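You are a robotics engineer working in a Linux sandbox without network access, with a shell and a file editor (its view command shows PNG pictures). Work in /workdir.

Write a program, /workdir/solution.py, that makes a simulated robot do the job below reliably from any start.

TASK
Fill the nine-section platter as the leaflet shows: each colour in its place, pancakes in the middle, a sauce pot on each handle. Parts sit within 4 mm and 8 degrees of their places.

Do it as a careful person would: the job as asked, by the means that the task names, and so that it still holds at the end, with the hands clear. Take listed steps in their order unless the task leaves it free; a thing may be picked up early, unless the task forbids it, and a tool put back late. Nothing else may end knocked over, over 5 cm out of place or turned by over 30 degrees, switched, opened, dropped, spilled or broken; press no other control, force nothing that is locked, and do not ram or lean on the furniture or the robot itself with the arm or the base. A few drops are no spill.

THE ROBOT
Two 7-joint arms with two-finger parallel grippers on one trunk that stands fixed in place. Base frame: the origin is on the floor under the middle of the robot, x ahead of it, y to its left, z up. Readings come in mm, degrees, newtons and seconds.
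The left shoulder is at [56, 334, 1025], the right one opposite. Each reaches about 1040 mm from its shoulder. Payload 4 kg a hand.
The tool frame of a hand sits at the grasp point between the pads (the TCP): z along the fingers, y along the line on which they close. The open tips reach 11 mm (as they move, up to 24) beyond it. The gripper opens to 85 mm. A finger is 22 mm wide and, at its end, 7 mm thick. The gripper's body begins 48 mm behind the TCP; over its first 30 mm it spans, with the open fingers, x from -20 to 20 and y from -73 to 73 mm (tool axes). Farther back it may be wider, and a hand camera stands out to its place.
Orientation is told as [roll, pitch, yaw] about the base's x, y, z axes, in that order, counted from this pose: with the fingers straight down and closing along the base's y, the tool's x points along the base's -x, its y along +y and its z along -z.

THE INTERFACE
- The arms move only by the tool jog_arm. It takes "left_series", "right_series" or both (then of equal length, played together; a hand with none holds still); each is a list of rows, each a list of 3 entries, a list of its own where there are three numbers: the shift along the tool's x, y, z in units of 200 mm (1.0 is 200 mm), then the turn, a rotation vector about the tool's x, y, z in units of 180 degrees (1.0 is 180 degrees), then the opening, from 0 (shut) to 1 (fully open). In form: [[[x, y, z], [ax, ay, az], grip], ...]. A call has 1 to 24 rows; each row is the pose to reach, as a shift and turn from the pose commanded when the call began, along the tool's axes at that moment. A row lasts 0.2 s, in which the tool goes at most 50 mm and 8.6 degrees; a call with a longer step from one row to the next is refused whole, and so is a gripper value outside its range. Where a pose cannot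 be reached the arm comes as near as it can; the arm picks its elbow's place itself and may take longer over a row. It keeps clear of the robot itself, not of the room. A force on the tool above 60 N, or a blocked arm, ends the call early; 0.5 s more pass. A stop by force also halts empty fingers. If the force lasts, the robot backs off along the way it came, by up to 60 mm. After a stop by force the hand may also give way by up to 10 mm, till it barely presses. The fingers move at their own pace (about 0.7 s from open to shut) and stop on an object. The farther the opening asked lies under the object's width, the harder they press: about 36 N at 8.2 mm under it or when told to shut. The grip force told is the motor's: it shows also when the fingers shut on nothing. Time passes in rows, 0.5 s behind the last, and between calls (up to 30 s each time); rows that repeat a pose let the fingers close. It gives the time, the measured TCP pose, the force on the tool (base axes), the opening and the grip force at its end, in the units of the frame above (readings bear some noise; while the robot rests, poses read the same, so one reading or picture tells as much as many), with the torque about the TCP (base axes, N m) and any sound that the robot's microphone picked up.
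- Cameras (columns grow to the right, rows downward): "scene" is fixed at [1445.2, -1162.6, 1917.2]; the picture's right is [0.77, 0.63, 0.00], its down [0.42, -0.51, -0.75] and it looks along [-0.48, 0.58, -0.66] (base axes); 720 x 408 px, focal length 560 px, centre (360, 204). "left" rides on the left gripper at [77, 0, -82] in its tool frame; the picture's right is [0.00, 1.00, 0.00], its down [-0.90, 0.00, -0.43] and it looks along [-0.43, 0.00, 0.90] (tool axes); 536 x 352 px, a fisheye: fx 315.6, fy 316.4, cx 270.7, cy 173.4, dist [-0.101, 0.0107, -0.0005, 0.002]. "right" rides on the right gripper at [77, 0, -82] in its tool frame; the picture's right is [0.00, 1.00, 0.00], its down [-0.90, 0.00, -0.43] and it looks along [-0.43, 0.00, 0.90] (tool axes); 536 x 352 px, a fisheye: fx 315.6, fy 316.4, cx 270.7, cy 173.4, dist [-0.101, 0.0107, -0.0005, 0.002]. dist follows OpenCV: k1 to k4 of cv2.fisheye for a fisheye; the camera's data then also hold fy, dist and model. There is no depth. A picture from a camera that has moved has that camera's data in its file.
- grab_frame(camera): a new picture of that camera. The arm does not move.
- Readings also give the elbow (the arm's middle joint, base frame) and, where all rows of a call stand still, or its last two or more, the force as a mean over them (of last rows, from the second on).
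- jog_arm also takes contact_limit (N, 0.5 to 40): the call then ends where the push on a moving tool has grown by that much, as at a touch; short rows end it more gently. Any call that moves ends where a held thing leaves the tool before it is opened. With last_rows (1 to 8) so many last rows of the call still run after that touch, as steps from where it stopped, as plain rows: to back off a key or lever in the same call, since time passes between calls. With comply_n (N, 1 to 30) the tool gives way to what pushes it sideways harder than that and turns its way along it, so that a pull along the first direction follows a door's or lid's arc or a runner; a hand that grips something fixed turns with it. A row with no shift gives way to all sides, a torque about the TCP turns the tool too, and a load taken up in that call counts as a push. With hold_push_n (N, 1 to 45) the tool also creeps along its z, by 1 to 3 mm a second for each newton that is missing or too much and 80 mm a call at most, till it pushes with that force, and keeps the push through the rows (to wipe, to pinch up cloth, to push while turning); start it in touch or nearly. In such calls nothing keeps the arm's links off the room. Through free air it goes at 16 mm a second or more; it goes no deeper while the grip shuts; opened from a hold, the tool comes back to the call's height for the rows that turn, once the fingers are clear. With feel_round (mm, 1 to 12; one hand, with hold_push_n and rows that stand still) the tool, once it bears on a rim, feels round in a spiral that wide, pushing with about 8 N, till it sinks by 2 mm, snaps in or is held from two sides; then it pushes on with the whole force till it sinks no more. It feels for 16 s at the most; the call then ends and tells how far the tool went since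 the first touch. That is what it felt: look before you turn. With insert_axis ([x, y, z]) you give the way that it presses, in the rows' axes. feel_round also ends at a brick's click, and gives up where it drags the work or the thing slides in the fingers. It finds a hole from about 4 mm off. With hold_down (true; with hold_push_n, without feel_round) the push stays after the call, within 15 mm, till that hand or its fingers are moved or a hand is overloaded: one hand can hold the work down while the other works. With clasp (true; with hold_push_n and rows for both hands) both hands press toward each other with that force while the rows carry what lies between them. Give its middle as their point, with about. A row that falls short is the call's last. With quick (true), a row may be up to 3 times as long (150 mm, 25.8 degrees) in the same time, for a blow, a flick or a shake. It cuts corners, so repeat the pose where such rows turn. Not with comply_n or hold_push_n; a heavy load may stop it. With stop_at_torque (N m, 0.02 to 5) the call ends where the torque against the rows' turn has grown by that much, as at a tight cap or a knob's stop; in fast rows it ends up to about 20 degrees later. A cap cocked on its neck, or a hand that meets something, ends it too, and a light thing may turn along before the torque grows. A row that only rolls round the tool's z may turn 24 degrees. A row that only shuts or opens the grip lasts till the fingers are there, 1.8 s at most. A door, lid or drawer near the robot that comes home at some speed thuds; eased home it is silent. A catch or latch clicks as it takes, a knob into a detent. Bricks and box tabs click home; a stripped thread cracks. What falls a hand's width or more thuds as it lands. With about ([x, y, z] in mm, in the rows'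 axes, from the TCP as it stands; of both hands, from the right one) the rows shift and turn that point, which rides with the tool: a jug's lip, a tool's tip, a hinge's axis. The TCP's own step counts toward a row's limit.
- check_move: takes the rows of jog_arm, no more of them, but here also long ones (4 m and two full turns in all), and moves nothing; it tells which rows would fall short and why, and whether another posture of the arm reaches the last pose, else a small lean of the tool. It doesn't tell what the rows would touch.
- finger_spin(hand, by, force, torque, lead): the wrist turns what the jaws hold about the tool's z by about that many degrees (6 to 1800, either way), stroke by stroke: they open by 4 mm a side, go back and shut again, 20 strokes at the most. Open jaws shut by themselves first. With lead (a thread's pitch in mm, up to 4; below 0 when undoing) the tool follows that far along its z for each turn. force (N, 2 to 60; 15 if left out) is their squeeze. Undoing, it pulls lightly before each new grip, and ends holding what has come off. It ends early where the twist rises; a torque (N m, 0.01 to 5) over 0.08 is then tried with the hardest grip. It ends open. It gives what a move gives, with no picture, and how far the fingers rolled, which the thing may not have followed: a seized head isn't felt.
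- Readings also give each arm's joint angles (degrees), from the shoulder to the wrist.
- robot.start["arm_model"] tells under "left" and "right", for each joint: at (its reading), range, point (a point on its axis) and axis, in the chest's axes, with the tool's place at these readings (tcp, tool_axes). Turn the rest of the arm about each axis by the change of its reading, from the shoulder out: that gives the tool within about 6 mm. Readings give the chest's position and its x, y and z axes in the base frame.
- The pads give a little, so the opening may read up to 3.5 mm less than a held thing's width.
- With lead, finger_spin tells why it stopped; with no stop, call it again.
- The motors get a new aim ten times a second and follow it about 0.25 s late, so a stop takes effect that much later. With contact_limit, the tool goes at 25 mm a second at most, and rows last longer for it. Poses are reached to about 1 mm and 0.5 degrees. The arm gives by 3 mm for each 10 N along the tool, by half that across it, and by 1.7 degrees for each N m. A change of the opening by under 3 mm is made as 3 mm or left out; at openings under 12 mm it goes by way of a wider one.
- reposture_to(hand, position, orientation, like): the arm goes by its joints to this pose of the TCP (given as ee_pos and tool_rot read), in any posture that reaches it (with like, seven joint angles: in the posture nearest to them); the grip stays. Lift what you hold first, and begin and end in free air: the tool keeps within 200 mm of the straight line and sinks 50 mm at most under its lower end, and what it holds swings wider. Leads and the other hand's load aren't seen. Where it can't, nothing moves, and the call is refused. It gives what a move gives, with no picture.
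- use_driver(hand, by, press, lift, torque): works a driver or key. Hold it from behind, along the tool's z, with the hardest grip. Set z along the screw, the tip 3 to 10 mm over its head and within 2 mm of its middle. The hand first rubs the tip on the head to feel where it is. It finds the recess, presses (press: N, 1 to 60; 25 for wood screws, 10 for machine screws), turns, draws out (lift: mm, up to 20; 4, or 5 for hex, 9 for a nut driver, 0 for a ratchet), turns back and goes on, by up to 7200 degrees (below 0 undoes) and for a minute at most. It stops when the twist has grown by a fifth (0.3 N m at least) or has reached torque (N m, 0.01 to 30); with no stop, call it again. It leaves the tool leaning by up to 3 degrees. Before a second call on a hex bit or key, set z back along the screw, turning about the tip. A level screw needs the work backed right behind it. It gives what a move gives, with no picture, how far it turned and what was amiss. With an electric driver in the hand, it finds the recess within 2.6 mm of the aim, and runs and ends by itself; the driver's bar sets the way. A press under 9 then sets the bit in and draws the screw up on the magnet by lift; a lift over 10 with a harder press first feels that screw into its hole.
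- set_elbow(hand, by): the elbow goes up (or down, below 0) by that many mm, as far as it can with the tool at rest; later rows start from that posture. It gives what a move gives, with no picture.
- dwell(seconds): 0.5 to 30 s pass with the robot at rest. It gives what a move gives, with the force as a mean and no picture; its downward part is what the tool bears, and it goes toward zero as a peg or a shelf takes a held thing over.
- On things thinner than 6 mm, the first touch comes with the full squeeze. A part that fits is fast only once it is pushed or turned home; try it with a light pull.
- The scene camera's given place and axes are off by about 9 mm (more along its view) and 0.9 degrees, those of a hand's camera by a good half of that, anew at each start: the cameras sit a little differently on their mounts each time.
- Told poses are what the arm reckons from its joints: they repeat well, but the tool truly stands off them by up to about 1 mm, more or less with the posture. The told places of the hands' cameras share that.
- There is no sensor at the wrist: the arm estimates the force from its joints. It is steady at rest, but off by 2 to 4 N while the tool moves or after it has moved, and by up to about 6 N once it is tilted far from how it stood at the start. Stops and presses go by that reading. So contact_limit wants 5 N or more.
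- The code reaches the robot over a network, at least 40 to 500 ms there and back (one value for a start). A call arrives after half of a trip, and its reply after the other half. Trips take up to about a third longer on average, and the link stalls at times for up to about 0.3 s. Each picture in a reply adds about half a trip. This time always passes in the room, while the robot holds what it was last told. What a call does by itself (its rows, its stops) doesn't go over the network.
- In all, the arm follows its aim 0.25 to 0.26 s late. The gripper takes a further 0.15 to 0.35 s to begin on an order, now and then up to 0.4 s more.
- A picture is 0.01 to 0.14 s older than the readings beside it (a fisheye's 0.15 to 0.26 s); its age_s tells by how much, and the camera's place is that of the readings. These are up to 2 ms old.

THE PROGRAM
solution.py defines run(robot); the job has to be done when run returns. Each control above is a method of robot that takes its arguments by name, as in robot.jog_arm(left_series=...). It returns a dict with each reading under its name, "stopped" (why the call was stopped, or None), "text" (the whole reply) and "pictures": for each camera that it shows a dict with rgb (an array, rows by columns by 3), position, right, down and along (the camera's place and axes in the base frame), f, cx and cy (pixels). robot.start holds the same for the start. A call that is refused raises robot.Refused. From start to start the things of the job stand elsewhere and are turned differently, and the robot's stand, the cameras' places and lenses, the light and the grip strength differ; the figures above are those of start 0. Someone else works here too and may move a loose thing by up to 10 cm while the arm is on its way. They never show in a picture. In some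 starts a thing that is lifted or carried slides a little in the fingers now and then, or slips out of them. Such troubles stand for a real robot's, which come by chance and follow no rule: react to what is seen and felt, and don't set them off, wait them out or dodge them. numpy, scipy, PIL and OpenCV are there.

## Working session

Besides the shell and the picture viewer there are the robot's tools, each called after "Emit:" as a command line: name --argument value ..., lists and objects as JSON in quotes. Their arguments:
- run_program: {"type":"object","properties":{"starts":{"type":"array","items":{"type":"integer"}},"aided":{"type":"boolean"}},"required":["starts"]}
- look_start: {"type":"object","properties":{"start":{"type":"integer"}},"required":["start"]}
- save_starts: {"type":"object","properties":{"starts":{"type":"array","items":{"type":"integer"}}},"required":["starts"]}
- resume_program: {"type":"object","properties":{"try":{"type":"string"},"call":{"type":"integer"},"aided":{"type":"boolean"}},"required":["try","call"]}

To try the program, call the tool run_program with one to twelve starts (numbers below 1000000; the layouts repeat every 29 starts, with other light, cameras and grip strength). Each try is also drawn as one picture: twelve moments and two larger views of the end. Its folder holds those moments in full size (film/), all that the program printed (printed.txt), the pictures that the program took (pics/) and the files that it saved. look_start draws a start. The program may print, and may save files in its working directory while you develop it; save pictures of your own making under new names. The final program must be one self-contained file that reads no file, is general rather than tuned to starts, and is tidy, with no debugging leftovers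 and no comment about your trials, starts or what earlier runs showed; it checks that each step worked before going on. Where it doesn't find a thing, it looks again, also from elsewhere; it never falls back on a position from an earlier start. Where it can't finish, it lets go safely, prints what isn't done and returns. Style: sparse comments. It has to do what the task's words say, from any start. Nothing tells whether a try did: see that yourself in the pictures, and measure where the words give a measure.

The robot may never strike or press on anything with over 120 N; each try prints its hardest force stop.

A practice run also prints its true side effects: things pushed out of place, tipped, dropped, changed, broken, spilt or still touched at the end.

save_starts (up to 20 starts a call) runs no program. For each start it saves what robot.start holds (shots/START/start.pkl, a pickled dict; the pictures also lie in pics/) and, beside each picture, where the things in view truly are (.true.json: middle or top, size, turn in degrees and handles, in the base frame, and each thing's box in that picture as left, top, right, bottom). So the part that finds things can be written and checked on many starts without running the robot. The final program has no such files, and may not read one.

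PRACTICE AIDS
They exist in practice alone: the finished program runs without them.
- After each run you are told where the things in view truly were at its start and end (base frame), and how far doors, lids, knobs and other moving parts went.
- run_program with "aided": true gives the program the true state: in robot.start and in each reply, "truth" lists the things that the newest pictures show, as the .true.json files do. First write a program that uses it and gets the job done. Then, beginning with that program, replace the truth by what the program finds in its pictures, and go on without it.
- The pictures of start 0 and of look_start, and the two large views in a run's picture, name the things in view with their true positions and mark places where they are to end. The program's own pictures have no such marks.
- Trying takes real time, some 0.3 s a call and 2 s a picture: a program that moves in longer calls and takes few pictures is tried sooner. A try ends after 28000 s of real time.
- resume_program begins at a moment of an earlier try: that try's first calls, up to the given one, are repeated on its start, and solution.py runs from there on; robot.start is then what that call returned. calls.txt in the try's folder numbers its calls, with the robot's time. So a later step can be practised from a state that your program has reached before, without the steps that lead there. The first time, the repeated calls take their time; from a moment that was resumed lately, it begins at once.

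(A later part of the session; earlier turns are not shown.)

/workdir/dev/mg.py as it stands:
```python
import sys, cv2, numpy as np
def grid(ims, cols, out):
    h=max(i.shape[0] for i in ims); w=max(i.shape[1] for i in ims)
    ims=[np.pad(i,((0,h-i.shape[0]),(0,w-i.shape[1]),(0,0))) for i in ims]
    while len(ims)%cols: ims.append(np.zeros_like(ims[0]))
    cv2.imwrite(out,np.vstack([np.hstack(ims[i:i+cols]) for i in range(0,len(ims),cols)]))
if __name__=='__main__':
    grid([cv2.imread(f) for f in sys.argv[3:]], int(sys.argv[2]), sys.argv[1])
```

View /workdir/v/a.png

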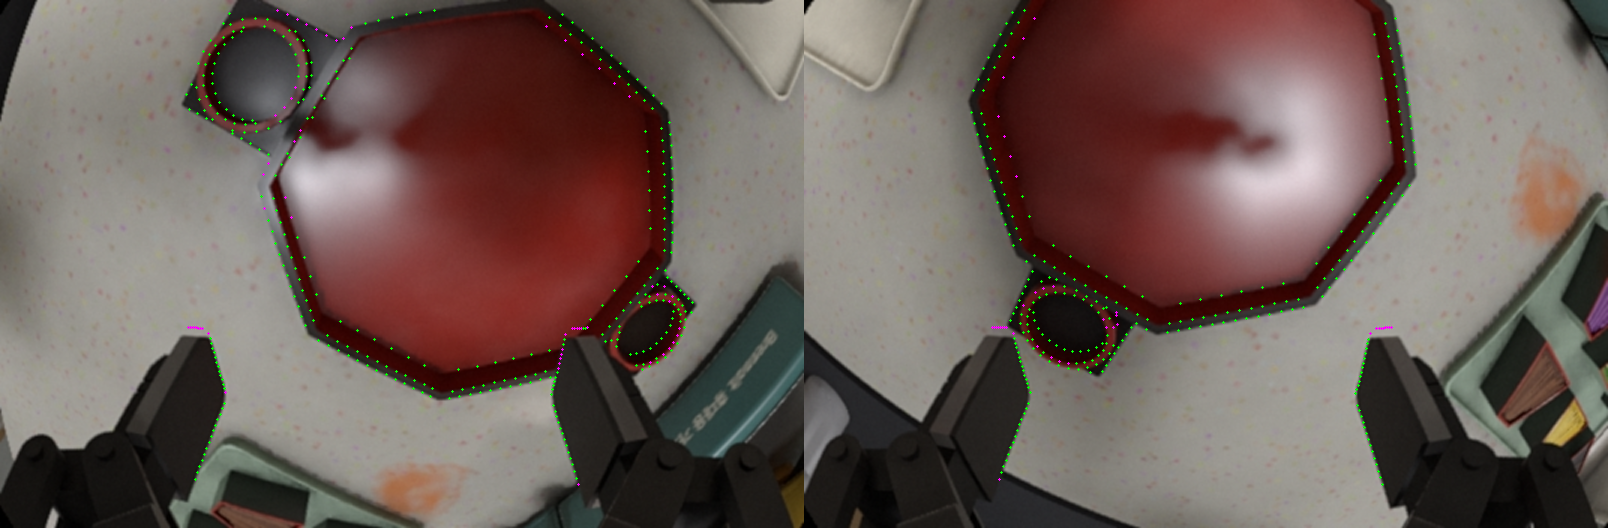

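```bash
cd /workdir && ls -la . dev runs && cat dev/p1.py
```

```text
.:
total 44
drwxr-xr-x  8 agent agent 4096 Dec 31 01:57 .
drwxr-xr-x 22 root  root  4096 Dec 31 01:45 ..
drwxr-xr-x  2 agent agent 4096 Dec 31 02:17 dev
-rw-r--r--  1 agent agent  988 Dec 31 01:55 mont.py
drwxr-xr-x  2 agent agent 4096 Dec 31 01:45 pics
drwxr-xr-x 15 agent agent 4096 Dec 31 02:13 runs
drwxr-xr-x 31 agent agent 4096 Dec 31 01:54 shots
-rw-r--r--  1 agent agent 4594 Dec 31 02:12 solution.py
drwxr-xr-x  3 agent agent 4096 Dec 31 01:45 start0
drwxr-xr-x  2 agent agent 4096 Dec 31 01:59 v

dev:
total 76
drwxr-xr-x 2 agent agent  4096 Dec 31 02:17 .
drwxr-xr-x 8 agent agent  4096 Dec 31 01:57 ..
-rw-r--r-- 1 agent agent  3425 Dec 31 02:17 cal.pkl
-rw-r--r-- 1 agent agent  1658 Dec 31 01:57 e1.py
-rw-r--r-- 1 agent agent  3403 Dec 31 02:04 e2.py
-rw-r--r-- 1 agent agent  2029 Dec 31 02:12 e3.py
-rw-r--r-- 1 agent agent 10368 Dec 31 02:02 geo.py
-rw-r--r-- 1 agent agent   451 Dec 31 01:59 mg.py
-rw-r--r-- 1 agent agent 21726 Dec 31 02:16 p1.py
-rw-r--r-- 1 agent agent  1000 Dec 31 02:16 t1.py
-rw-r--r-- 1 agent agent  1641 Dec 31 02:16 tl.py
-rw-r--r-- 1 agent agent  2565 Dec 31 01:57 xlib.py

runs:
total 60
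drwxr-xr-x 15 agent agent 4096 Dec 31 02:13 .
drwxr-xr-x  8 agent agent 4096 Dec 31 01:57 ..
drwxr-xr-x  3 agent agent 4096 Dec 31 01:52 002_start1
drwxr-xr-x  4 agent agent 4096 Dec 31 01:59 004_start0
drwxr-xr-x  4 agent agent 4096 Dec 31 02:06 005_start0
drwxr-xr-x  4 agent agent 4096 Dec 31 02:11 006_start13
drwxr-xr-x  4 agent agent 4096 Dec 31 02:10 006_start16
drwxr-xr-x  4 agent agent 4096 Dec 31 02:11 006_start24
drwxr-xr-x  4 agent agent 4096 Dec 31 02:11 006_start5
drwxr-xr-x  4 agent agent 4096 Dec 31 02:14 007_start16
drwxr-xr-x  4 agent agent 4096 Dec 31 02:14 007_start19
drwxr-xr-x  4 agent agent 4096 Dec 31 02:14 007_start25
drwxr-xr-x  4 agent agent 4096 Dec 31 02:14 007_start27
drwxr-xr-x  4 agent agent 4096 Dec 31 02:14 007_start53
drwxr-xr-x  4 agent agent 4096 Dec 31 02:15 007_start7
"""Fill the nine-section platter as its leaflet shows.

The hand cameras calibrate themselves on the fingers and the platter. All things are found by fitting
solid models to the edges in the pictures. Lengths are in mm, angles in degrees, poses are 4x4 matrices.
"""
import itertools

import cv2
import numpy as np
from scipy.ndimage import gaussian_filter1d, maximum_filter1d
from scipy.optimize import least_squares, linear_sum_assignment
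from scipy.spatial.transform import Rotation


# ---------------------------------------------------------------- poses

def pose(p=(0, 0, 0), yaw=0.0, turn=(0, 0, 0)):
    T = np.eye(4)
    T[:3, :3] = (Rotation.from_rotvec(turn, degrees=True) * Rotation.from_euler('z', yaw, degrees=True)).as_matrix()
    T[:3, 3] = p
    return T


def inv(T):
    return np.linalg.inv(T)


def apply(T, points):
    return np.asarray(points) @ T[:3, :3].T + T[:3, 3]


def shifted(T, by):
    T = T.copy()
    T[:3, 3] += by
    return T


def raised(T, dz):
    return shifted(T, (0, 0, dz))


def rotvec(T):
    return Rotation.from_matrix(T[:3, :3]).as_rotvec(degrees=True)


def yaw_and_lean(T):
    """Split the turn of T into a yaw and a following lean about a level axis."""
    axis = np.cross([0, 0, 1], T[:3, 2])
    lean = axis / max(np.linalg.norm(axis), 1e-9) * np.degrees(np.arccos(np.clip(T[2, 2], -1, 1)))
    level = pose(turn=-lean) @ T
    return np.degrees(np.arctan2(level[1, 0], level[0, 0])), lean


def yaw_of(T):
    return yaw_and_lean(T)[0]


def tilt_of(T):
    return np.linalg.norm(yaw_and_lean(T)[1])


def levelled(T):
    return pose(T[:3, 3], yaw_of(T))


def wrap(angle, period=360.0):
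    return (angle + period / 2) % period - period / 2


def heading(angle):
    return np.array([np.cos(np.radians(angle)), np.sin(np.radians(angle)), 0.0])


def apart(A, B):
    return np.linalg.norm(A[:2, 3] - B[:2, 3])


DOWN = np.diag([-1.0, 1.0, -1.0, 1.0])
CAMERA_MOUNT = pose((77, 0, -81.5), 90) @ pose(turn=(-25.5, 0, 0))


# ---------------------------------------------------------------- solid models

BLACK, RED, DARK_RED = (42, 40, 38), (150, 40, 35), (95, 14, 12)
LIGHT, GOLD, GREY = (165, 163, 155), (190, 155, 80), (60, 58, 58)
FOODS = {'beef': (100, 56, 34), 'egg yolk': (195, 160, 45), 'cucumber': (90, 145, 55),
         'red cabbage': (115, 50, 135), 'carrot': (195, 105, 30), 'mushroom': (62, 58, 58),
         'red pepper': (190, 45, 38), 'egg white': (185, 185, 180)}
SAUCES = {'mustard': (195, 155, 35), 'soy': (70, 45, 40)}
CENTRE, PANCAKES = 'eight-sided dish', 'pancakes'

PLATTER_FLOOR, SLOT_RADIUS, RING_RADIUS, CENTRE_FLOOR = 5.0, 58.5, 121.5, 31.0


def log_colour(rgb):
    return np.log(np.asarray(rgb, np.float32) + 20)


def ngon(apothem, n, centre=(0, 0)):
    a = (np.arange(n) + 0.5) * 2 * np.pi / n
    return apothem / np.cos(np.pi / n) * np.c_[np.cos(a), np.sin(a)] + centre


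def rect(xs, ys):
    (x0, x1), (y0, y1) = sorted(xs), sorted(ys)
    return np.array([[x0, y0], [x1, y0], [x1, y1], [x0, y1]], float)


def sides(polygon):
    along = np.roll(polygon, -1, 0) - polygon
    normals = along[:, ::-1] * (1, -1) / np.linalg.norm(along, axis=1)[:, None]
    return normals, (normals * polygon).sum(1)


def inset(polygon, by):
    n, d = sides(polygon)
    return np.array([np.linalg.solve([n[i - 1], n[i]], [d[i - 1] - by, d[i] - by]) for i in range(len(n))])


def outline(polygon, z, spacing):
    """Points along a level polygon, with their tangents."""
    points, tangents = [], []
    for a, b in zip(polygon, np.roll(polygon, -1, 0)):
        length = np.linalg.norm(b - a)
        n = max(1, int(round(length / spacing)))
        for f in (np.arange(n) + 1) / (n + 1):
            points.append([*(a + (b - a) * f), z])
            tangents.append([*((b - a) / length), 0])
    return np.array(points), np.array(tangents)


class Prism:
    def __init__(self, polygon, z0, z1):
        self.polygon, self.z0, self.z1 = polygon, z0, z1
        n, d = sides(polygon)
        self.normals = np.vstack([np.c_[n, np.zeros(len(n))], (0, 0, 1), (0, 0, -1)])
        self.offsets = np.r_[d, z1, -z0]

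    def cross(self, origin, rays):
        """Where rays enter, whether through the top, where they leave, whether through the bottom."""
        rate = rays @ self.normals.T + 1e-12
        t = (self.offsets - self.normals @ origin) / rate
        enter, leave = np.where(rate < 0, t, -np.inf), np.where(rate > 0, t, np.inf)
        top = len(self.polygon)
        return enter.max(1), enter.argmax(1) == top, leave.min(1), leave.argmin(1) == top + 1

    def planes(self, points):
        return points @ self.normals.T - self.offsets


class Cup:
    """An upright prism, hollow down to `floor` within `hollow`. Colours: wall, rim, lining, floor."""

    def __init__(self, polygon, z0, z1, colours, hollow=None, floor=None):
        self.outer = Prism(polygon, z0, z1)
        self.inner = None if hollow is None else Prism(hollow, floor, z1)
        self.colours = log_colour(colours if len(colours) == 4 else list(colours) + [colours[-1]] * (4 - len(colours)))
        self.middle = np.r_[polygon.mean(0), (z0 + z1) / 2]
        self.radius = np.hypot(np.linalg.norm(polygon - polygon.mean(0), axis=1).max(), (z1 - z0) / 2)

    def cast(self, origin, rays):
        to = self.middle - origin
        near = np.flatnonzero(to @ to - (rays @ to) ** 2 < self.radius ** 2)
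        t, top, leave, _ = self.outer.cross(origin, rays[near])
        hit, face = (t < leave) & (t > 0), top.astype(int)
        if self.inner is not None:
            enter, open_top, leave, bottom = self.inner.cross(origin, rays[near])
            inside = top & open_top & (enter < leave)
            t, face = np.where(inside, leave, t), np.where(inside, 2 + bottom, face)
        return near[hit], t[hit], self.colours[face[hit]]

    def distance(self, points):
        d = self.outer.planes(points)
        level, upright = d[:, :-2].max(1), d[:, -2:].max(1)
        d = np.where((level > 0) & (upright > 0), np.hypot(level, upright), np.maximum(level, upright))
        if self.inner is not None:
            d = np.maximum(d, -np.delete(self.inner.planes(points), -2, 1).max(1))
        return d

    def edges(self, spacing):
        o, i = self.outer, self.inner
        found = [outline(o.polygon, o.z1, spacing), outline(o.polygon, o.z0, spacing)]
        if i is not None:
            found.append(outline(i.polygon, i.z1, spacing))
            if i.z1 - i.z0 > 5:
                found.append(outline(i.polygon, i.z0, 2 * spacing))
        if len(o.polygon) <= 8 and o.z1 - o.z0 > 10:
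            points = np.array([[*corner, z] for corner in o.polygon for z in np.arange(o.z0 + 2, o.z1 - 1, spacing)])
            found.append((points, np.tile([0.0, 0, 1], (len(points), 1))))
        return found


class Body:
    """A rigid thing; its frame lies in the middle of its foot. `symmetry` is the least turn that changes nothing."""

    def __init__(self, name, kind, cups, symmetry=360, spacing=3.0, T=None):
        self.name, self.kind, self.cups, self.symmetry, self.T = name, kind, cups, symmetry, T
        self.height = cups[0].outer.z1
        self.radius = max(np.linalg.norm(cup.outer.polygon, axis=1).max() for cup in cups)
        if spacing:
            self.points, self.tangents = (np.vstack(a) for a in zip(*[e for cup in cups for e in cup.edges(spacing)]))

    def at(self, T):
        other = object.__new__(Body)
        other.__dict__.update(self.__dict__, T=T)
        return other

    def distance(self, points):
        local = apply(inv(self.T), points)
        return np.min([cup.distance(local) for cup in self.cups], 0)

    def top(self):
        return self.T[2, 3] + self.height + self.radius * np.sin(np.radians(tilt_of(self.T)))


def make_platter():
    cups = [Cup(ngon(93, 8), 0, 22, [BLACK, BLACK, DARK_RED, RED], ngon(88, 8), PLATTER_FLOOR)]
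    for s in (1, -1):
        ring = (s * RING_RADIUS, 0)
        cups.append(Cup(rect((s * 92, s * 149.5), (-30, 30)), 0, 5, [BLACK]))
        cups.append(Cup(ngon(25.7, 28, ring), 5, 16, [DARK_RED, RED, DARK_RED, BLACK], ngon(22.1, 28, ring), 5.01))
    return Body('platter', 'platter', cups, 180, 6.0)


def make_parts():
    wedge = np.array([[-28.4, -11.9], [28.4, -35.4], [28.4, 35.4], [-28.4, 11.9]])
    parts = [Body(name, 'wedge', [Cup(wedge, 0, 33.6, [BLACK, RED, food], inset(wedge, 2.4), 32.6)])
             for name, food in FOODS.items()]
    parts.append(Body(CENTRE, 'centre',
                      [Cup(ngon(29, 8), 0, 46, [BLACK, BLACK, DARK_RED, RED], ngon(26, 8), CENTRE_FLOOR)], 45))
    parts.append(Body(PANCAKES, 'stack', [Cup(ngon(22.8, 36), 0, 26, [(135, 112, 72), (195, 175, 130)])], 0))
    parts += [Body(name, 'pot', [Cup(ngon(20.9, 36), 0, 29, [GOLD, GOLD, GOLD, sauce], ngon(18.6, 36), 27)], 0)
              for name, sauce in SAUCES.items()]
    return {part.name: part for part in parts}


def finger_tip(gap):
    """How far the tips reach beyond the TCP: they swing forward as they close."""
    return np.sqrt(57.5 ** 2 - (gap / 2 - 5.5) ** 2) - 33


def hand_boxes(gap):
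    """The hand in the tool frame as (x range, y range, z range): pads, their holders, linkages, body, camera."""
    g, tip = gap / 2, finger_tip(gap)
    finger = [((-11, 11), (g, g + 7), (tip - 37.5, tip)),
              ((-8, 8), (g + 7, g + 14), (tip - 38, tip - 5)),
              ((-16, 16), (g, g + 31), (tip - 58, tip - 37))]
    boxes = [(x, (s * y[0], s * y[1]), z) for x, y, z in finger for s in (1, -1)]
    return boxes + [((-20, 20), (-70, 70), (-95, -48)), ((-46, 46), (-46, 46), (-260, -85)),
                    ((46, 100), (-24, 24), (-170, -66))]


def make_hand(gap, T):
    return Body('hand', 'hand', [Cup(rect(x, y), *z, [GREY]) for x, y, z in hand_boxes(gap)[:6]], spacing=0, T=T)


def make_pads(gap, T):
    """The hand, with the edges of its pads that stand out against what lies below."""
    body, g, tip = make_hand(gap, T), gap / 2, finger_tip(gap)
    lines = [((-9.5, g, tip), (9.5, g, tip), 14), ((11, g + 1.5, tip), (11, g + 5.5, tip), 8),
             ((-11, g, tip - 3), (-11, g, tip - 30), 14)]
    points = np.vstack([np.linspace(a, b, n) for a, b, n in lines])
    tangents = np.vstack([np.tile(np.subtract(b, a) / np.linalg.norm(np.subtract(b, a)), (n, 1)) for a, b, n in lines])
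    body.points, body.tangents = (np.vstack([a, a * (1, -1, 1)]) for a in (points, tangents))
    return body


def cast(bodies, origin, rays):
    """Distance and log colour of what each ray meets first."""
    depth, colour = np.full(len(rays), np.inf), np.tile(log_colour(LIGHT), (len(rays), 1))
    for body in bodies:
        o, d = apply(inv(body.T), origin), rays @ body.T[:3, :3]
        for cup in body.cups:
            i, t, c = cup.cast(o, d)
            nearer = t < depth[i]
            depth[i[nearer]], colour[i[nearer]] = t[nearer], c[nearer]
    return depth, colour


# ---------------------------------------------------------------- pictures

class View:
    """A picture from a hand's camera. The camera's mount and white balance are those of `arm` at the time of use."""

    def __init__(self, arm, picture, tool, gap):
        self.arm, self.tool, self.gap = arm, tool, gap
        self.rgb = np.asarray(picture['rgb'], np.float32)
        self.focal = np.array([picture['f'], picture.get('fy', picture['f'])])
        self.centre = np.array([picture['cx'], picture['cy']])
        self.lens = np.r_[np.asarray(picture['dist'])[::-1], 1]
        self.hand = make_hand(gap, tool)

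    def camera(self):
        return self.tool @ self.arm.mount

    def project(self, points, camera=None):
        q = apply(inv(self.camera() if camera is None else camera), points)
        r = np.hypot(q[..., 0], q[..., 1]) + 1e-9
        angle = np.arctan2(r, q[..., 2])
        return q[..., :2] * (angle * np.polyval(self.lens, angle ** 2) / r)[..., None] * self.focal + self.centre

    def rays(self, uv):
        q = (uv - self.centre) / self.focal
        angle = r = np.linalg.norm(q, axis=1) + 1e-9
        for _ in range(10):
            angle = r / np.polyval(self.lens, angle ** 2)
        camera = self.camera()
        return camera[:3, 3], np.c_[q * (np.sin(angle) / r)[:, None], np.cos(angle)] @ camera[:3, :3].T

    def inside(self, uv, margin=5):
        size = np.array(self.rgb.shape[1::-1])
        return (((uv > margin) & (uv < size - 1 - margin)).all(-1)
                & (np.linalg.norm(uv - size / 2, axis=-1) < 0.565 * size[0]))

    def sample(self, uv):
        return cv2.remap(self.rgb, uv.astype(np.float32), None, cv2.INTER_LINEAR, borderMode=cv2.BORDER_REPLICATE)

    def open_pixels(self):
        """Mask of the pixels that the hand leaves free."""
        h, w = self.rgb.shape[:2]
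        uv = np.stack(np.meshgrid(np.arange(1.5, w, 4), np.arange(1.5, h, 4)), -1)
        free = np.isinf(cast([self.hand], *self.rays(uv.reshape(-1, 2)))[0]).reshape(uv.shape[:2]) & self.inside(uv, 1)
        return cv2.resize(cv2.erode(free.astype(np.uint8), np.ones((3, 3))), (w, h), interpolation=cv2.INTER_NEAREST)

    def from_above(self, xs, ys, z):
        """The level plane z as a map, indexed [x, y], and where the picture shows it."""
        uv = self.project(np.stack(np.broadcast_arrays(xs[:, None], ys[None], z), -1)).astype(np.float32)
        return self.sample(uv), cv2.remap(self.open_pixels(), uv, None, cv2.INTER_NEAREST) > 0


# ---------------------------------------------------------------- fitting models to edges

class Edges:
    """The visible edge points of a body in one view, and how well each fits when moved across its edge."""
    STEP = 0.5

    def __init__(self, view, body, others, reach):
        points = apply(body.T, body.points)
        uv = view.project(points)
        along = view.project(points + 0.5 * body.tangents @ body.T[:3, :3].T) - uv
        along /= np.linalg.norm(along, axis=1)[:, None] + 1e-9
        across = along[:, ::-1] * (1, -1)
        i = np.flatnonzero(view.inside(uv))

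        probes = uv[i, None] + across[i, None] * np.array([-1.6, -0.4, 0.4, 1.6])[:, None]
        origin, rays = view.rays(probes.reshape(-1, 2))
        depth, colour = cast([body] + others, origin, rays)
        depth, colour = depth.reshape(-1, 4), colour.reshape(-1, 4, 3)
        away = np.linalg.norm(points[i] - origin, axis=1)[:, None]
        change = colour[:, 2] - colour[:, 1]
        change = change - 0.6 * change.mean(1, keepdims=True)
        contrast = np.linalg.norm(change, axis=1)
        keep = ((np.abs(depth[:, 1:3] - away).min(1) < 2.5) & ((depth[:, 1:3] - away).min(1) > -4) & (contrast > 0.1)
                & (colour[:, 0] == colour[:, 1]).all(1) & (colour[:, 2] == colour[:, 3]).all(1))
        if body.kind != 'hand':
            wide = uv[i, None] + across[i, None] * np.array([-4, 4])[:, None]
            keep &= np.isinf(cast([view.hand], *view.rays(wide.reshape(-1, 2)))[0]).reshape(-1, 2).all(1)
        i, change, contrast = i[keep], change[keep], contrast[keep]
        self.view, self.local, self.uv, self.across = view, body.points[i], uv[i], across[i]
        self.offsets = np.arange(-reach - 2, reach + 2.01, self.STEP)
        self.response = np.zeros((len(i), len(self.offsets)))
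        if len(i):
            line = self.uv[:, None] + self.across[:, None] * self.offsets[:, None]
            profile = sum(view.sample(line + k * along[i, None]) for k in (-1.5, 0, 1.5)) / 3
            slope = gaussian_filter1d(profile, 1.3, axis=1, order=1) / (gaussian_filter1d(profile, 6, axis=1) + 20)
            step = (slope * (change / contrast[:, None])[:, None]).sum(2) * 3 / self.STEP
            self.response = np.maximum(step, 0) / np.minimum(0.5 * contrast, 0.25)[:, None]

    def moves(self, T):
        return ((self.view.project(apply(T, self.local)) - self.uv) * self.across).sum(1)

    def peaks(self, around, width):
        """For each point the best edge near the offset `around`, and its strength from 0 to 1."""
        r, rows = self.response, np.arange(len(self.response))
        is_peak = np.zeros(r.shape, bool)
        is_peak[:, 1:-1] = (r[:, 1:-1] >= r[:, :-2]) & (r[:, 1:-1] > r[:, 2:])
        merit = is_peak * np.sqrt(r) * np.exp(-0.5 * ((self.offsets - around[:, None]) / width) ** 2)
        k = np.clip(merit.argmax(1), 1, r.shape[1] - 2)
        a, b, c = r[rows, k - 1], r[rows, k], r[rows, k + 1]
        fine = np.clip(0.5 * (a - c) / np.minimum(a - 2 * b + c, -1e-9), -0.5, 0.5)
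        return self.offsets[k] + fine * self.STEP, np.clip(b * 1.3 - 0.3, 0, 1) * is_peak[rows, k]


class Fit:
    """The pose of a body that best explains the edges in some views.

    `spread` says how far off the body's present pose may be: mm along and degrees about the axes of `frame`.
    `quality` is the share of its visible edges that were found, `count` their number.
    """

    def __init__(self, body, views, others, spread, frame=None):
        self.start, self.spread = body.T, np.maximum(np.asarray(spread, float), 1e-3)
        self.axes = np.eye(3) if frame is None else frame[:3, :3]
        self.pivot = apply(body.T, (0, 0, body.height * (body.kind != 'hand')))
        if body.symmetry == 0 and frame is None:
            self.spread[5] = 1e-3
        self.T, self.quality, self.count, self.edges = body.T, 0.0, 0, []
        x = np.zeros(6)
        distance = min(np.linalg.norm(view.camera()[:3, 3] - self.pivot) for view in views)
        slack = self.spread[:3].max() + np.radians(self.spread[3:].max()) * body.radius * 0.5
        for search, reach in ((1.0, 4 + 2.5 * slack * 320 / distance), (0.25, 6), (0, 3)):
            self.edges = [Edges(view, body.at(self.posed(x)), others, int(min(reach, 45))) for view in views]
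            self.edges = [e for e in self.edges if len(e.uv)]
            self.count = sum(len(e.uv) for e in self.edges)
            if self.count < 12:
                self.quality = 0.0
                return
            J = np.stack([np.concatenate([e.moves(self.posed(x + 0.05 * d)) for e in self.edges]) / 0.05
                          for d in np.eye(6)], 1)
            x = x + self.refine(J, x, self.search(J, x, search) if search else np.zeros(6))
        self.T = self.posed(x)

    def posed(self, x):
        return pose(self.pivot + self.axes @ x[:3], turn=self.axes @ x[3:]) @ pose(-self.pivot) @ self.start

    def search(self, J, x, scale):
        response = np.minimum(np.vstack([e.response for e in self.edges]), 1).astype(np.float32)
        rows, middle = np.arange(len(response)), (response.shape[1] - 1) / 2
        random = np.random.default_rng(0)
        best = np.zeros((1, 6))
        for width, share, n in ((7, 1.0, 2400), (5, 0.3, 1200), (3, 0.1, 600)):
            tries = best[np.arange(n) % len(best)] + random.normal(size=(n, 6)) * self.spread * share * scale
            tries = np.vstack([best, tries])
            k = np.rint(tries @ J.T / Edges.STEP + middle).astype(int)
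            near = gaussian_filter1d(maximum_filter1d(response, width, axis=1), width / 4, axis=1)
            near[:, [0, -1]] = 0
            score = near[rows, np.clip(k, 0, response.shape[1] - 1)].mean(1)
            score -= 0.004 * (((x + tries) / self.spread) ** 2).sum(1)
            best = tries[np.argsort(-score)[:12]]
        return best[0]

    def refine(self, J, x, step):
        splits = np.cumsum([len(e.uv) for e in self.edges])[:-1]
        prior = np.diag(4 / self.spread ** 2)
        for width in (1.6, 1.2, 0.9, 0.8):
            self.matches = [e.peaks(now, width) for e, now in zip(self.edges, np.split(J @ step, splits))]
            offset, strength = (np.concatenate(a) for a in zip(*self.matches))
            for _ in range(2):
                weight = strength / (1 + ((offset - J @ step) / (0.7 * width)) ** 2) ** 2
                step = np.linalg.solve(J.T @ (J * weight[:, None]) + prior, J.T @ (weight * offset) - prior @ x)
        self.quality = float(np.mean(strength / (1 + (offset - J @ step) ** 4)))
        return step

    def found_edges(self):
        """Per view: points of the body, where their edge was seen, the edge's normal and a weight."""
        return [(e.view, e.local, e.uv + e.across * offset[:, None], e.across, np.sqrt(strength))
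                for e, (offset, strength) in zip(self.edges, self.matches)]


def calibrate(arm, views, platter):
    """Correct the camera's mount from views of the fingers and the platter; gives the platter's pose or None."""
    T = platter.T
    for shift, turn in ((6.0, 0.6), (0.7, 0.2)):
        pads = [Fit(make_pads(v.gap, v.tool), [v], [], [shift] * 3 + [turn] * 3, v.tool) for v in views]
        plates = [Fit(platter.at(T), [v], [], [1.2 * shift] * 3 + [turn, turn, 4 * turn]) for v in views]
        pads, plates = ([f.found_edges()[0] for f in fits if f.quality > 0.4] for fits in (pads, plates))
        if not pads or len(plates) < 2:
            return None

        def unpack(x, base=T):
            return pose(x[:3]) @ pose(CAMERA_MOUNT[:3, 3], turn=x[3:6]) @ pose(-CAMERA_MOUNT[:3, 3]) @ CAMERA_MOUNT, \
                pose(base[:3, 3] + x[6:9], yaw_of(base) + x[9])

        def errors(x):
            mount, plate = unpack(x)
            out = [x[:6] / (12, 12, 12, 1, 1, 1)]
            for group, on_hand in ((pads, True), (plates, False)):
                for view, local, uv, across, weight in group:
                    seen = view.project(apply(view.tool if on_hand else plate, local), view.tool @ mount)
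                    out.append(((seen - uv) * across).sum(1) * weight)
            return np.concatenate(out)

        x = least_squares(errors, np.zeros(10), loss='soft_l1', f_scale=1.0).x
        arm.mount, T = unpack(least_squares(errors, x, loss='cauchy', f_scale=0.6).x)
    return T
```

```bash
cd /workdir && cat dev/tl.py dev/t1.py dev/xlib.py dev/e3.py
```

```text
# offline helpers
import sys,pickle,glob,time; sys.path.insert(0,'/workdir/dev')
from mg import grid
class FakeArm:
    def __init__(s,side): s.side=side; s.mount=CAMERA_MOUNT.copy(); s.white=np.zeros(3)
NAMES={'lacquer platter':'platter','eight-sided dish':CENTRE,'pancake stack':PANCAKES,'mustard pot':'mustard','soy sauce pot':'soy','leaflet':'leaflet',**{k+' dish':k for k in FOODS}}
def true_pose(t):
    n=NAMES[t['name']]; return pose((*t['centre'][:2],t['foot_top_z'][0]),t['yaw']+(90 if n in FOODS else 0))
def load(path):
    L=pickle.load(open(path,'rb')); arms={h:FakeArm(h) for h in ('left','right')}; V=[]; T={}
    for r in L:
        h=r['cam']; a=r['all']; tool=np.eye(4); tool[:3,:3]=Rotation.from_euler('xyz',a[h+'_tool_rot'],degrees=True).as_matrix(); tool[:3,3]=a[h+'_ee_pos']
        v=View(arms[h],r['pictures'][h],tool@DOWN,a[h+'_finger_gap']); v.tag=r['tag']; v.truth={NAMES[t['name']]:true_pose(t) for t in r['truth'] if t['name'] in NAMES}; V.append(v)
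        for k,p in v.truth.items(): T.setdefault(k,p)
    return arms,V,T
def draw(v,fits,s=1.5):
    im=cv2.resize(v.rgb[...,::-1].astype(np.uint8),None,fx=s,fy=s,interpolation=cv2.INTER_CUBIC)
    for f in fits:
        if f.count<12: continue
        for e,(o,st) in zip(f.edges,f.matches):
            if e.view is v:
                m=e.moves(f.T); q=e.uv+e.across*m[:,None]
                for a,ok in zip(q,st/(1+(o-m)**4)): cv2.circle(im,tuple(np.round((a+.5)*s-.5).astype(int)),1,(0,255,0) if ok>.5 else (255,0,255),-1)
    return im
RUNS=sorted(glob.glob('/workdir/runs/00[67]_*/log.pkl'))
np.set_printoptions(precision=2,suppress=True,linewidth=200)
exec(open('/workdir/dev/p1.py').read()); exec(open('/workdir/dev/tl.py').read())
P=make_platter(); CAL={}
for path in RUNS:
    arms,V,T=load(path)
    for h,a in arms.items():
        vs=[v for v in V if v.arm is a and v.tag=='cal']; t=time.time()
        R=calibrate(a,vs,P.at(shifted(T['platter'],(3,-3,0))@pose(yaw=1.5)))
        d=a.mount@inv(CAMERA_MOUNT)
        pf=[Fit(make_pads(v.gap,v.tool),[v],[],[1,1,1,.01,.01,.01],v.tool) for v in vs]
        pl=[Fit(P.at(R),[v],[],[2,2,2,.01,.01,1]) for v in vs]
        print(path[-18:-8],h[0],a.mount[:3,3]-CAMERA_MOUNT[:3,3],rotvec(d),'plat',R[:3,3]-T['platter'][:3,3],round(wrap(yaw_of(R)-yaw_of(T['platter'])),1),'pads',np.mean([(inv(v.tool)@f.T)[:3,3] for v,f in zip(vs,pf)],0),'q',np.array([f.quality for f in pf+pl]),'scat',np.std([f.T[:3,3] for f in pl],0),round(time.time()-t,1))
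        CAL[path,h]=a.mount
pickle.dump(CAL,open('/workdir/dev/cal.pkl','wb'))
grid([draw(vs[0],[pf[0],pl[0]]),draw(vs[1],[pf[1],pl[1]])],2,'/workdir/v/a.png')
import numpy as np, pickle, time
from scipy.spatial.transform import Rotation as Rot
R0 = np.diag([-1.0, 1.0, -1.0])
SH = {'left': np.array([56., 334.]), 'right': np.array([56., -334.])}
def tool_R(psi, tilt=0., roll=0.):
    return Rot.from_euler('z', psi, degrees=True).as_matrix() @ Rot.from_euler('yx', [tilt, roll], degrees=True).as_matrix() @ R0
class X:
    def __init__(s, robot):
        s.r = robot; s.last = dict(robot.start); s.log = []; s.grip = {'left': 1., 'right': 1.}
        s.q = {}
        for h in SH:
            p, R = s.pose(h)
            az = np.degrees(np.arctan2(p[1]-SH[h][1], p[0]-SH[h][0]))
            yaw = s.last[h+'_tool_rot'][2]
            j7 = s.last[h+'_joint angles'][6] * (1 if h == 'left' else -1)
            psi = az + 180 - j7
            psi = yaw + 360*round((psi-yaw)/360)
            s.q[h] = np.array([psi, 0., 0.])
    def pose(s, h):
        return np.array(s.last[h+'_ee_pos']), Rot.from_euler('xyz', s.last[h+'_tool_rot'], degrees=True).as_matrix() @ R0
    def call(s, name, **kw):
        r = getattr(s.r, name)(**kw); s.last.update({k: v for k, v in r.items() if k != 'pictures'}); return r
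    def go(s, h, p, psi=None, tilt=0., roll=0., grip=None, step=40., hold=0, **kw):
        p = np.array(p, float); q1 = np.array([s.q[h][0] if psi is None else psi, tilt, roll])
        if grip is not None: s.grip[h] = grip
        p0, _ = s.pose(h); q0 = s.q[h]
        n = int(max(1, np.ceil(np.linalg.norm(p-p0)/step), np.ceil(np.abs(q1-q0).sum()/7.5)))
        pts = [(p0+(p-p0)*i/n, tool_R(*(q0+(q1-q0)*i/n))) for i in range(1, n+1)]
        pts += [pts[-1]]*hold
        for k in range(0, len(pts), 20):
            pc, Rc = s.pose(h)
            rows = [[list(Rc.T@(a-pc)/200), list(Rot.from_matrix(Rc.T@B).as_rotvec()/np.pi), s.grip[h]] for a, B in pts[k:k+20]]
            r = s.call('jog_arm', **{h+'_series': rows}, **kw)
            if r['stopped']: break
        s.q[h] = q1
        pc, Rc = s.pose(h)
        print(h, 'go', p.round(1), q1, 'err', (pc-p).round(1), np.degrees(Rot.from_matrix(Rc@tool_R(*q1).T).as_rotvec()).round(2), 'gap', r[h+'_finger_gap'], r[h+'_finger_force'], 'F', r[h+'_ft_force'], 'j', r[h+'_joint angles'], 't', r['time_s'], r['stopped'], list(r.get('pictures', {})))
        return r
    def snap(s, h, tag=''):
        r = s.call('grab_frame', camera=h)
        r = dict(r); r['tag'] = tag; r['cam'] = h; r['all'] = dict(s.last); s.log.append(r)
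        return r
    def save(s):
        pickle.dump(s.log, open('log.pkl', 'wb'))
def truth(r):
    t = r['truth']
    return t
def tip(g): return 11+np.sqrt(57.5**2-(37-(85-g)/2)**2)-44
def run(robot):
    import builtins
    x = X(robot)
    T = {t['name']: t for t in robot.start['truth']}
    out = []
    global print
    print = lambda *a: out.append(a) if (len(a) > 1 and a[1] == 'go' and np.abs(a[5]).max() < 3) else builtins.print(*a)
    def grip(h, g):
        x.grip[h] = g/85
        r = x.call('jog_arm', **{h+'_series': [[[0,0,0],[0,0,0],g/85]]})
        print('grip', g, r[h+'_finger_gap'], r[h+'_finger_force'])
        return r
    c = np.array(T['lacquer platter']['centre'][:2])
    def calviews(h):
        d = c-SH[h]; az = np.degrees(np.arctan2(d[1], d[0])); p = SH[h]+d*min(1, 665/np.linalg.norm(d))
        for a in ((270, 180, 90) if h == 'right' else (90, 180, 270)):
            x.go(h, (*p, 980), az+a); x.snap(h, 'cal')
    for h, sg, psi in (('left', 1, 90), ('right', -1, 0)):
        p = [420, sg*(480 if sg > 0 else 560), 1150]; az = np.degrees(np.arctan2(p[1]-sg*330, 360))
        t0 = x.last['time_s']
        r = x.call('reposture_to', hand=h, position=p, orientation=[0, 0, psi], like=[-sg*az, 12, 0, 80, 0, 88, sg*(180-psi+az)])
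        print('repost', r[h+'_joint angles'], r[h+'_ee_pos'], round(r['time_s']-t0, 1), r['stopped']); x.q[h] = np.array([psi, 0., 0.])
    x.go(h, (450, -650, 1130), 0, tilt=-45); x.snap(h, 'leaf')
    x.go(h, (480, -250, 1080), 150)
    for p in ((650, -290), (650, -150), (605, 0)):
        x.go(h, (*p, 1040), 270); x.snap(h, 'sweep')
    calviews(h)
    x.go(h, (400, -480, 1100), 90)
    h = 'left'
    for p in ((630, 540), (650, 390), (650, 240), (625, 90)):
        x.go(h, (*p, 1040), 90); x.snap(h, 'sweep')
    calviews(h)
    for r in x.log:
        for t in r['truth']: T[t['name']] = t
    k = T['pancake stack']['centre']
    for n in ('pancake stack', 'mustard pot', 'soy sauce pot', 'eight-sided dish', 'egg white dish'):
        k = T[n]['centre']
        x.go(h, (min(k[0], 700), k[1], 965), 270 if int(k[0]) % 2 else 100, grip=54/85); x.snap(h, 'hover')
    x.save()
```

```bash
cd /workdir && time python3 dev/t1.py; ls start0/pics runs/007_start7 runs/007_start7/pics | head -60
```

```text
06_start13 l [5.64 3.93 3.55] [ 0.01 -0.53 -0.32] plat [-0.6  -0.36 -4.26] 0.4 pads [-0.02  0.02 -0.03] q [0.64 0.64 0.58 0.9  0.9  0.94] scat [0.27 0.75 0.51] 1.0
06_start13 r [-3.5   4.56 10.57] [ 1.23 -0.21  2.44] plat [ 4.61 -3.94  0.26] -1.9 pads [-0.15  0.    0.04] q [0.46 0.56 0.36 0.81 0.86 0.76] scat [1.13 0.73 0.58] 1.0
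06_start24 l [-0.05  3.82 -5.44] [-0.23 -0.03  0.15] plat [ 0.35  1.83 -4.44] -0.5 pads [ 0.02 -0.   -0.07] q [0.63 0.63 0.63 0.91 0.88 0.93] scat [0.08 0.12 0.07] 1.0
06_start24 r [-4.26 -1.26  4.56] [ 0.37 -0.03 -0.26] plat [0.79 1.04 1.13] -0.4 pads [0.07 0.01 0.06] q [0.65 0.63 0.58 0.79 0.8  0.8 ] scat [0.11 0.29 0.25] 0.9
006_start5 l [ 1.26 -1.92 -0.05] [-0.11  0.4   0.19] plat [ 0.02  0.06 -4.85] -0.3 pads [ 0.07 -0.   -0.07] q [0.53 0.65 0.52 0.92 0.91 0.94] scat [0.06 0.11 0.1 ] 1.0
006_start5 r [ 4.7   1.76 -4.7 ] [-0.3   0.1   0.16] plat [ 0.07 -0.2  -4.97] -0.6 pads [ 0.08  0.01 -0.13] q [0.62 0.63 0.6  0.89 0.93 0.87] scat [0.13 0.21 0.17] 1.0
07_start16 l [4.82 0.9  0.16] [ 0.05  0.48 -0.24] plat [-0.21  0.98 -1.71] 0.5 pads [0.12 0.01 0.06] q [0.72 0.75 0.65 0.91 0.91 0.88] scat [0.23 0.36 0.3 ] 0.8
07_start16 r [-3.66  0.49  3.31] [ 0.28 -0.62 -0.07] plat [-1.87  0.91 -4.96] 0.3 pads [ 0.16 -0.06 -0.29] q [0.52 0.63 0.44 0.87 0.91 0.9 ] scat [0.27 0.5  0.12] 0.9
07_start19 l [1.68 5.84 6.21] [-0.24  0.26 -0.37] plat [ 0.08  0.19 -4.85] 0.4 pads [ 0.02  0.   -0.05] q [0.62 0.62 0.64 0.87 0.88 0.92] scat [0.09 0.09 0.2 ] 0.8
07_start19 r [-2.99  0.66  4.5 ] [0.5  0.28 0.11] plat [-0.32  0.06 -2.3 ] 0.3 pads [0.03 0.   0.03] q [0.68 0.74 0.74 0.87 0.92 0.9 ] scat [0.03 0.16 0.06] 0.8
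07_start25 l [ 3.06  4.77 -6.67] [-0.31  0.13 -0.16] plat [-0.1  -0.09 -3.72] 0.3 pads [ 0.16  0.04 -0.27] q [0.55 0.64 0.65 0.95 0.93 0.86] scat [0.09 0.22 0.29] 0.9
07_start25 r [-2.19 -3.97 -4.37] [0.42 0.49 0.23] plat [-0.73 -0.04 -1.06] 0.1 pads [0.02 0.   0.11] q [0.62 0.74 0.54 0.86 0.91 0.9 ] scat [0.14 0.19 0.15] 0.9
07_start27 l [-9.27 -0.83  7.84] [-0.55 -0.06 -1.73] plat [-0.37  0.98 -2.82] 1.3 pads [ 0.06  0.02 -0.07] q [0.67 0.54 0.68 0.89 0.8  0.84] scat [0.06 0.08 0.12] 1.0
07_start27 r [-6.14  4.4  10.19] [-0.49 -1.18 -0.41] plat [ 0.55  0.61 -2.31] -0.4 pads [-0.13  0.07  0.11] q [0.58 0.6  0.55 0.83 0.8  0.86] scat [0.09 0.02 0.2 ] 0.9
07_start53 l [ 2.83 -1.75  8.82] [-0.54  0.05 -0.07] plat [ 0.2  -1.34 -0.34] -0.4 pads [-0.13  0.    0.04] q [0.74 0.74 0.74 0.92 0.9  0.94] scat [0.43 0.19 0.26] 1.0
07_start53 r [3.12 2.22 1.22] [ 0.59 -0.45 -0.06] plat [ 1.96 -1.46 -2.59] -0.8 pads [-0.07 -0.06  0.04] q [0.46 0.49 0.49 0.87 0.87 0.82] scat [0.23 0.36 0.03] 0.9
007_start7 l [0.03 3.8  5.77] [-0.81  0.22 -0.14] plat [ 0.49  0.11 -1.27] 0.6 pads [0.08 0.   0.06] q [0.75 0.74 0.7  0.87 0.85 0.89] scat [0.21 0.1  0.78] 1.0
007_start7 r [-6.23  5.03  6.18] [-0.23 -0.46  0.15] plat [-0.15  0.31 -1.22] 0.5 pads [-0.01  0.    0.05] q [0.69 0.72 0.68 0.86 0.88 0.88] scat [0.56 0.68 0.46] 0.8
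runs/007_start7:
calls.txt
film
film.png
log.pkl
pics
printed.txt
solution.py

runs/007_start7/pics:
000_left.json
000_left.png
000_right.json
000_right.png
000_scene.json
000_scene.png
005_right.json
005_right.png
011_right.json
011_right.png
013_right.json
013_right.png
015_right.json
015_right.png
017_right.json
017_right.png
020_right.json
020_right.png
022_right.json
022_right.png
026_left.json
026_left.png
028_left.json
028_left.png
030_left.json
030_left.png
033_left.json
033_left.png
035_left.json
035_left.png
037_left.json
037_left.png
040_left.json
040_left.png
042_left.json
042_left.png
046_left.json
046_left.png
050_left.json
050_left.png
054_left.json
054_left.png
058_left.json
058_left.png

start0/pics:
000_left.json
000_left.png
000_right.json
000_right.png
real	0m17.370s
user	0m33.950s
sys	0m0.232s
```

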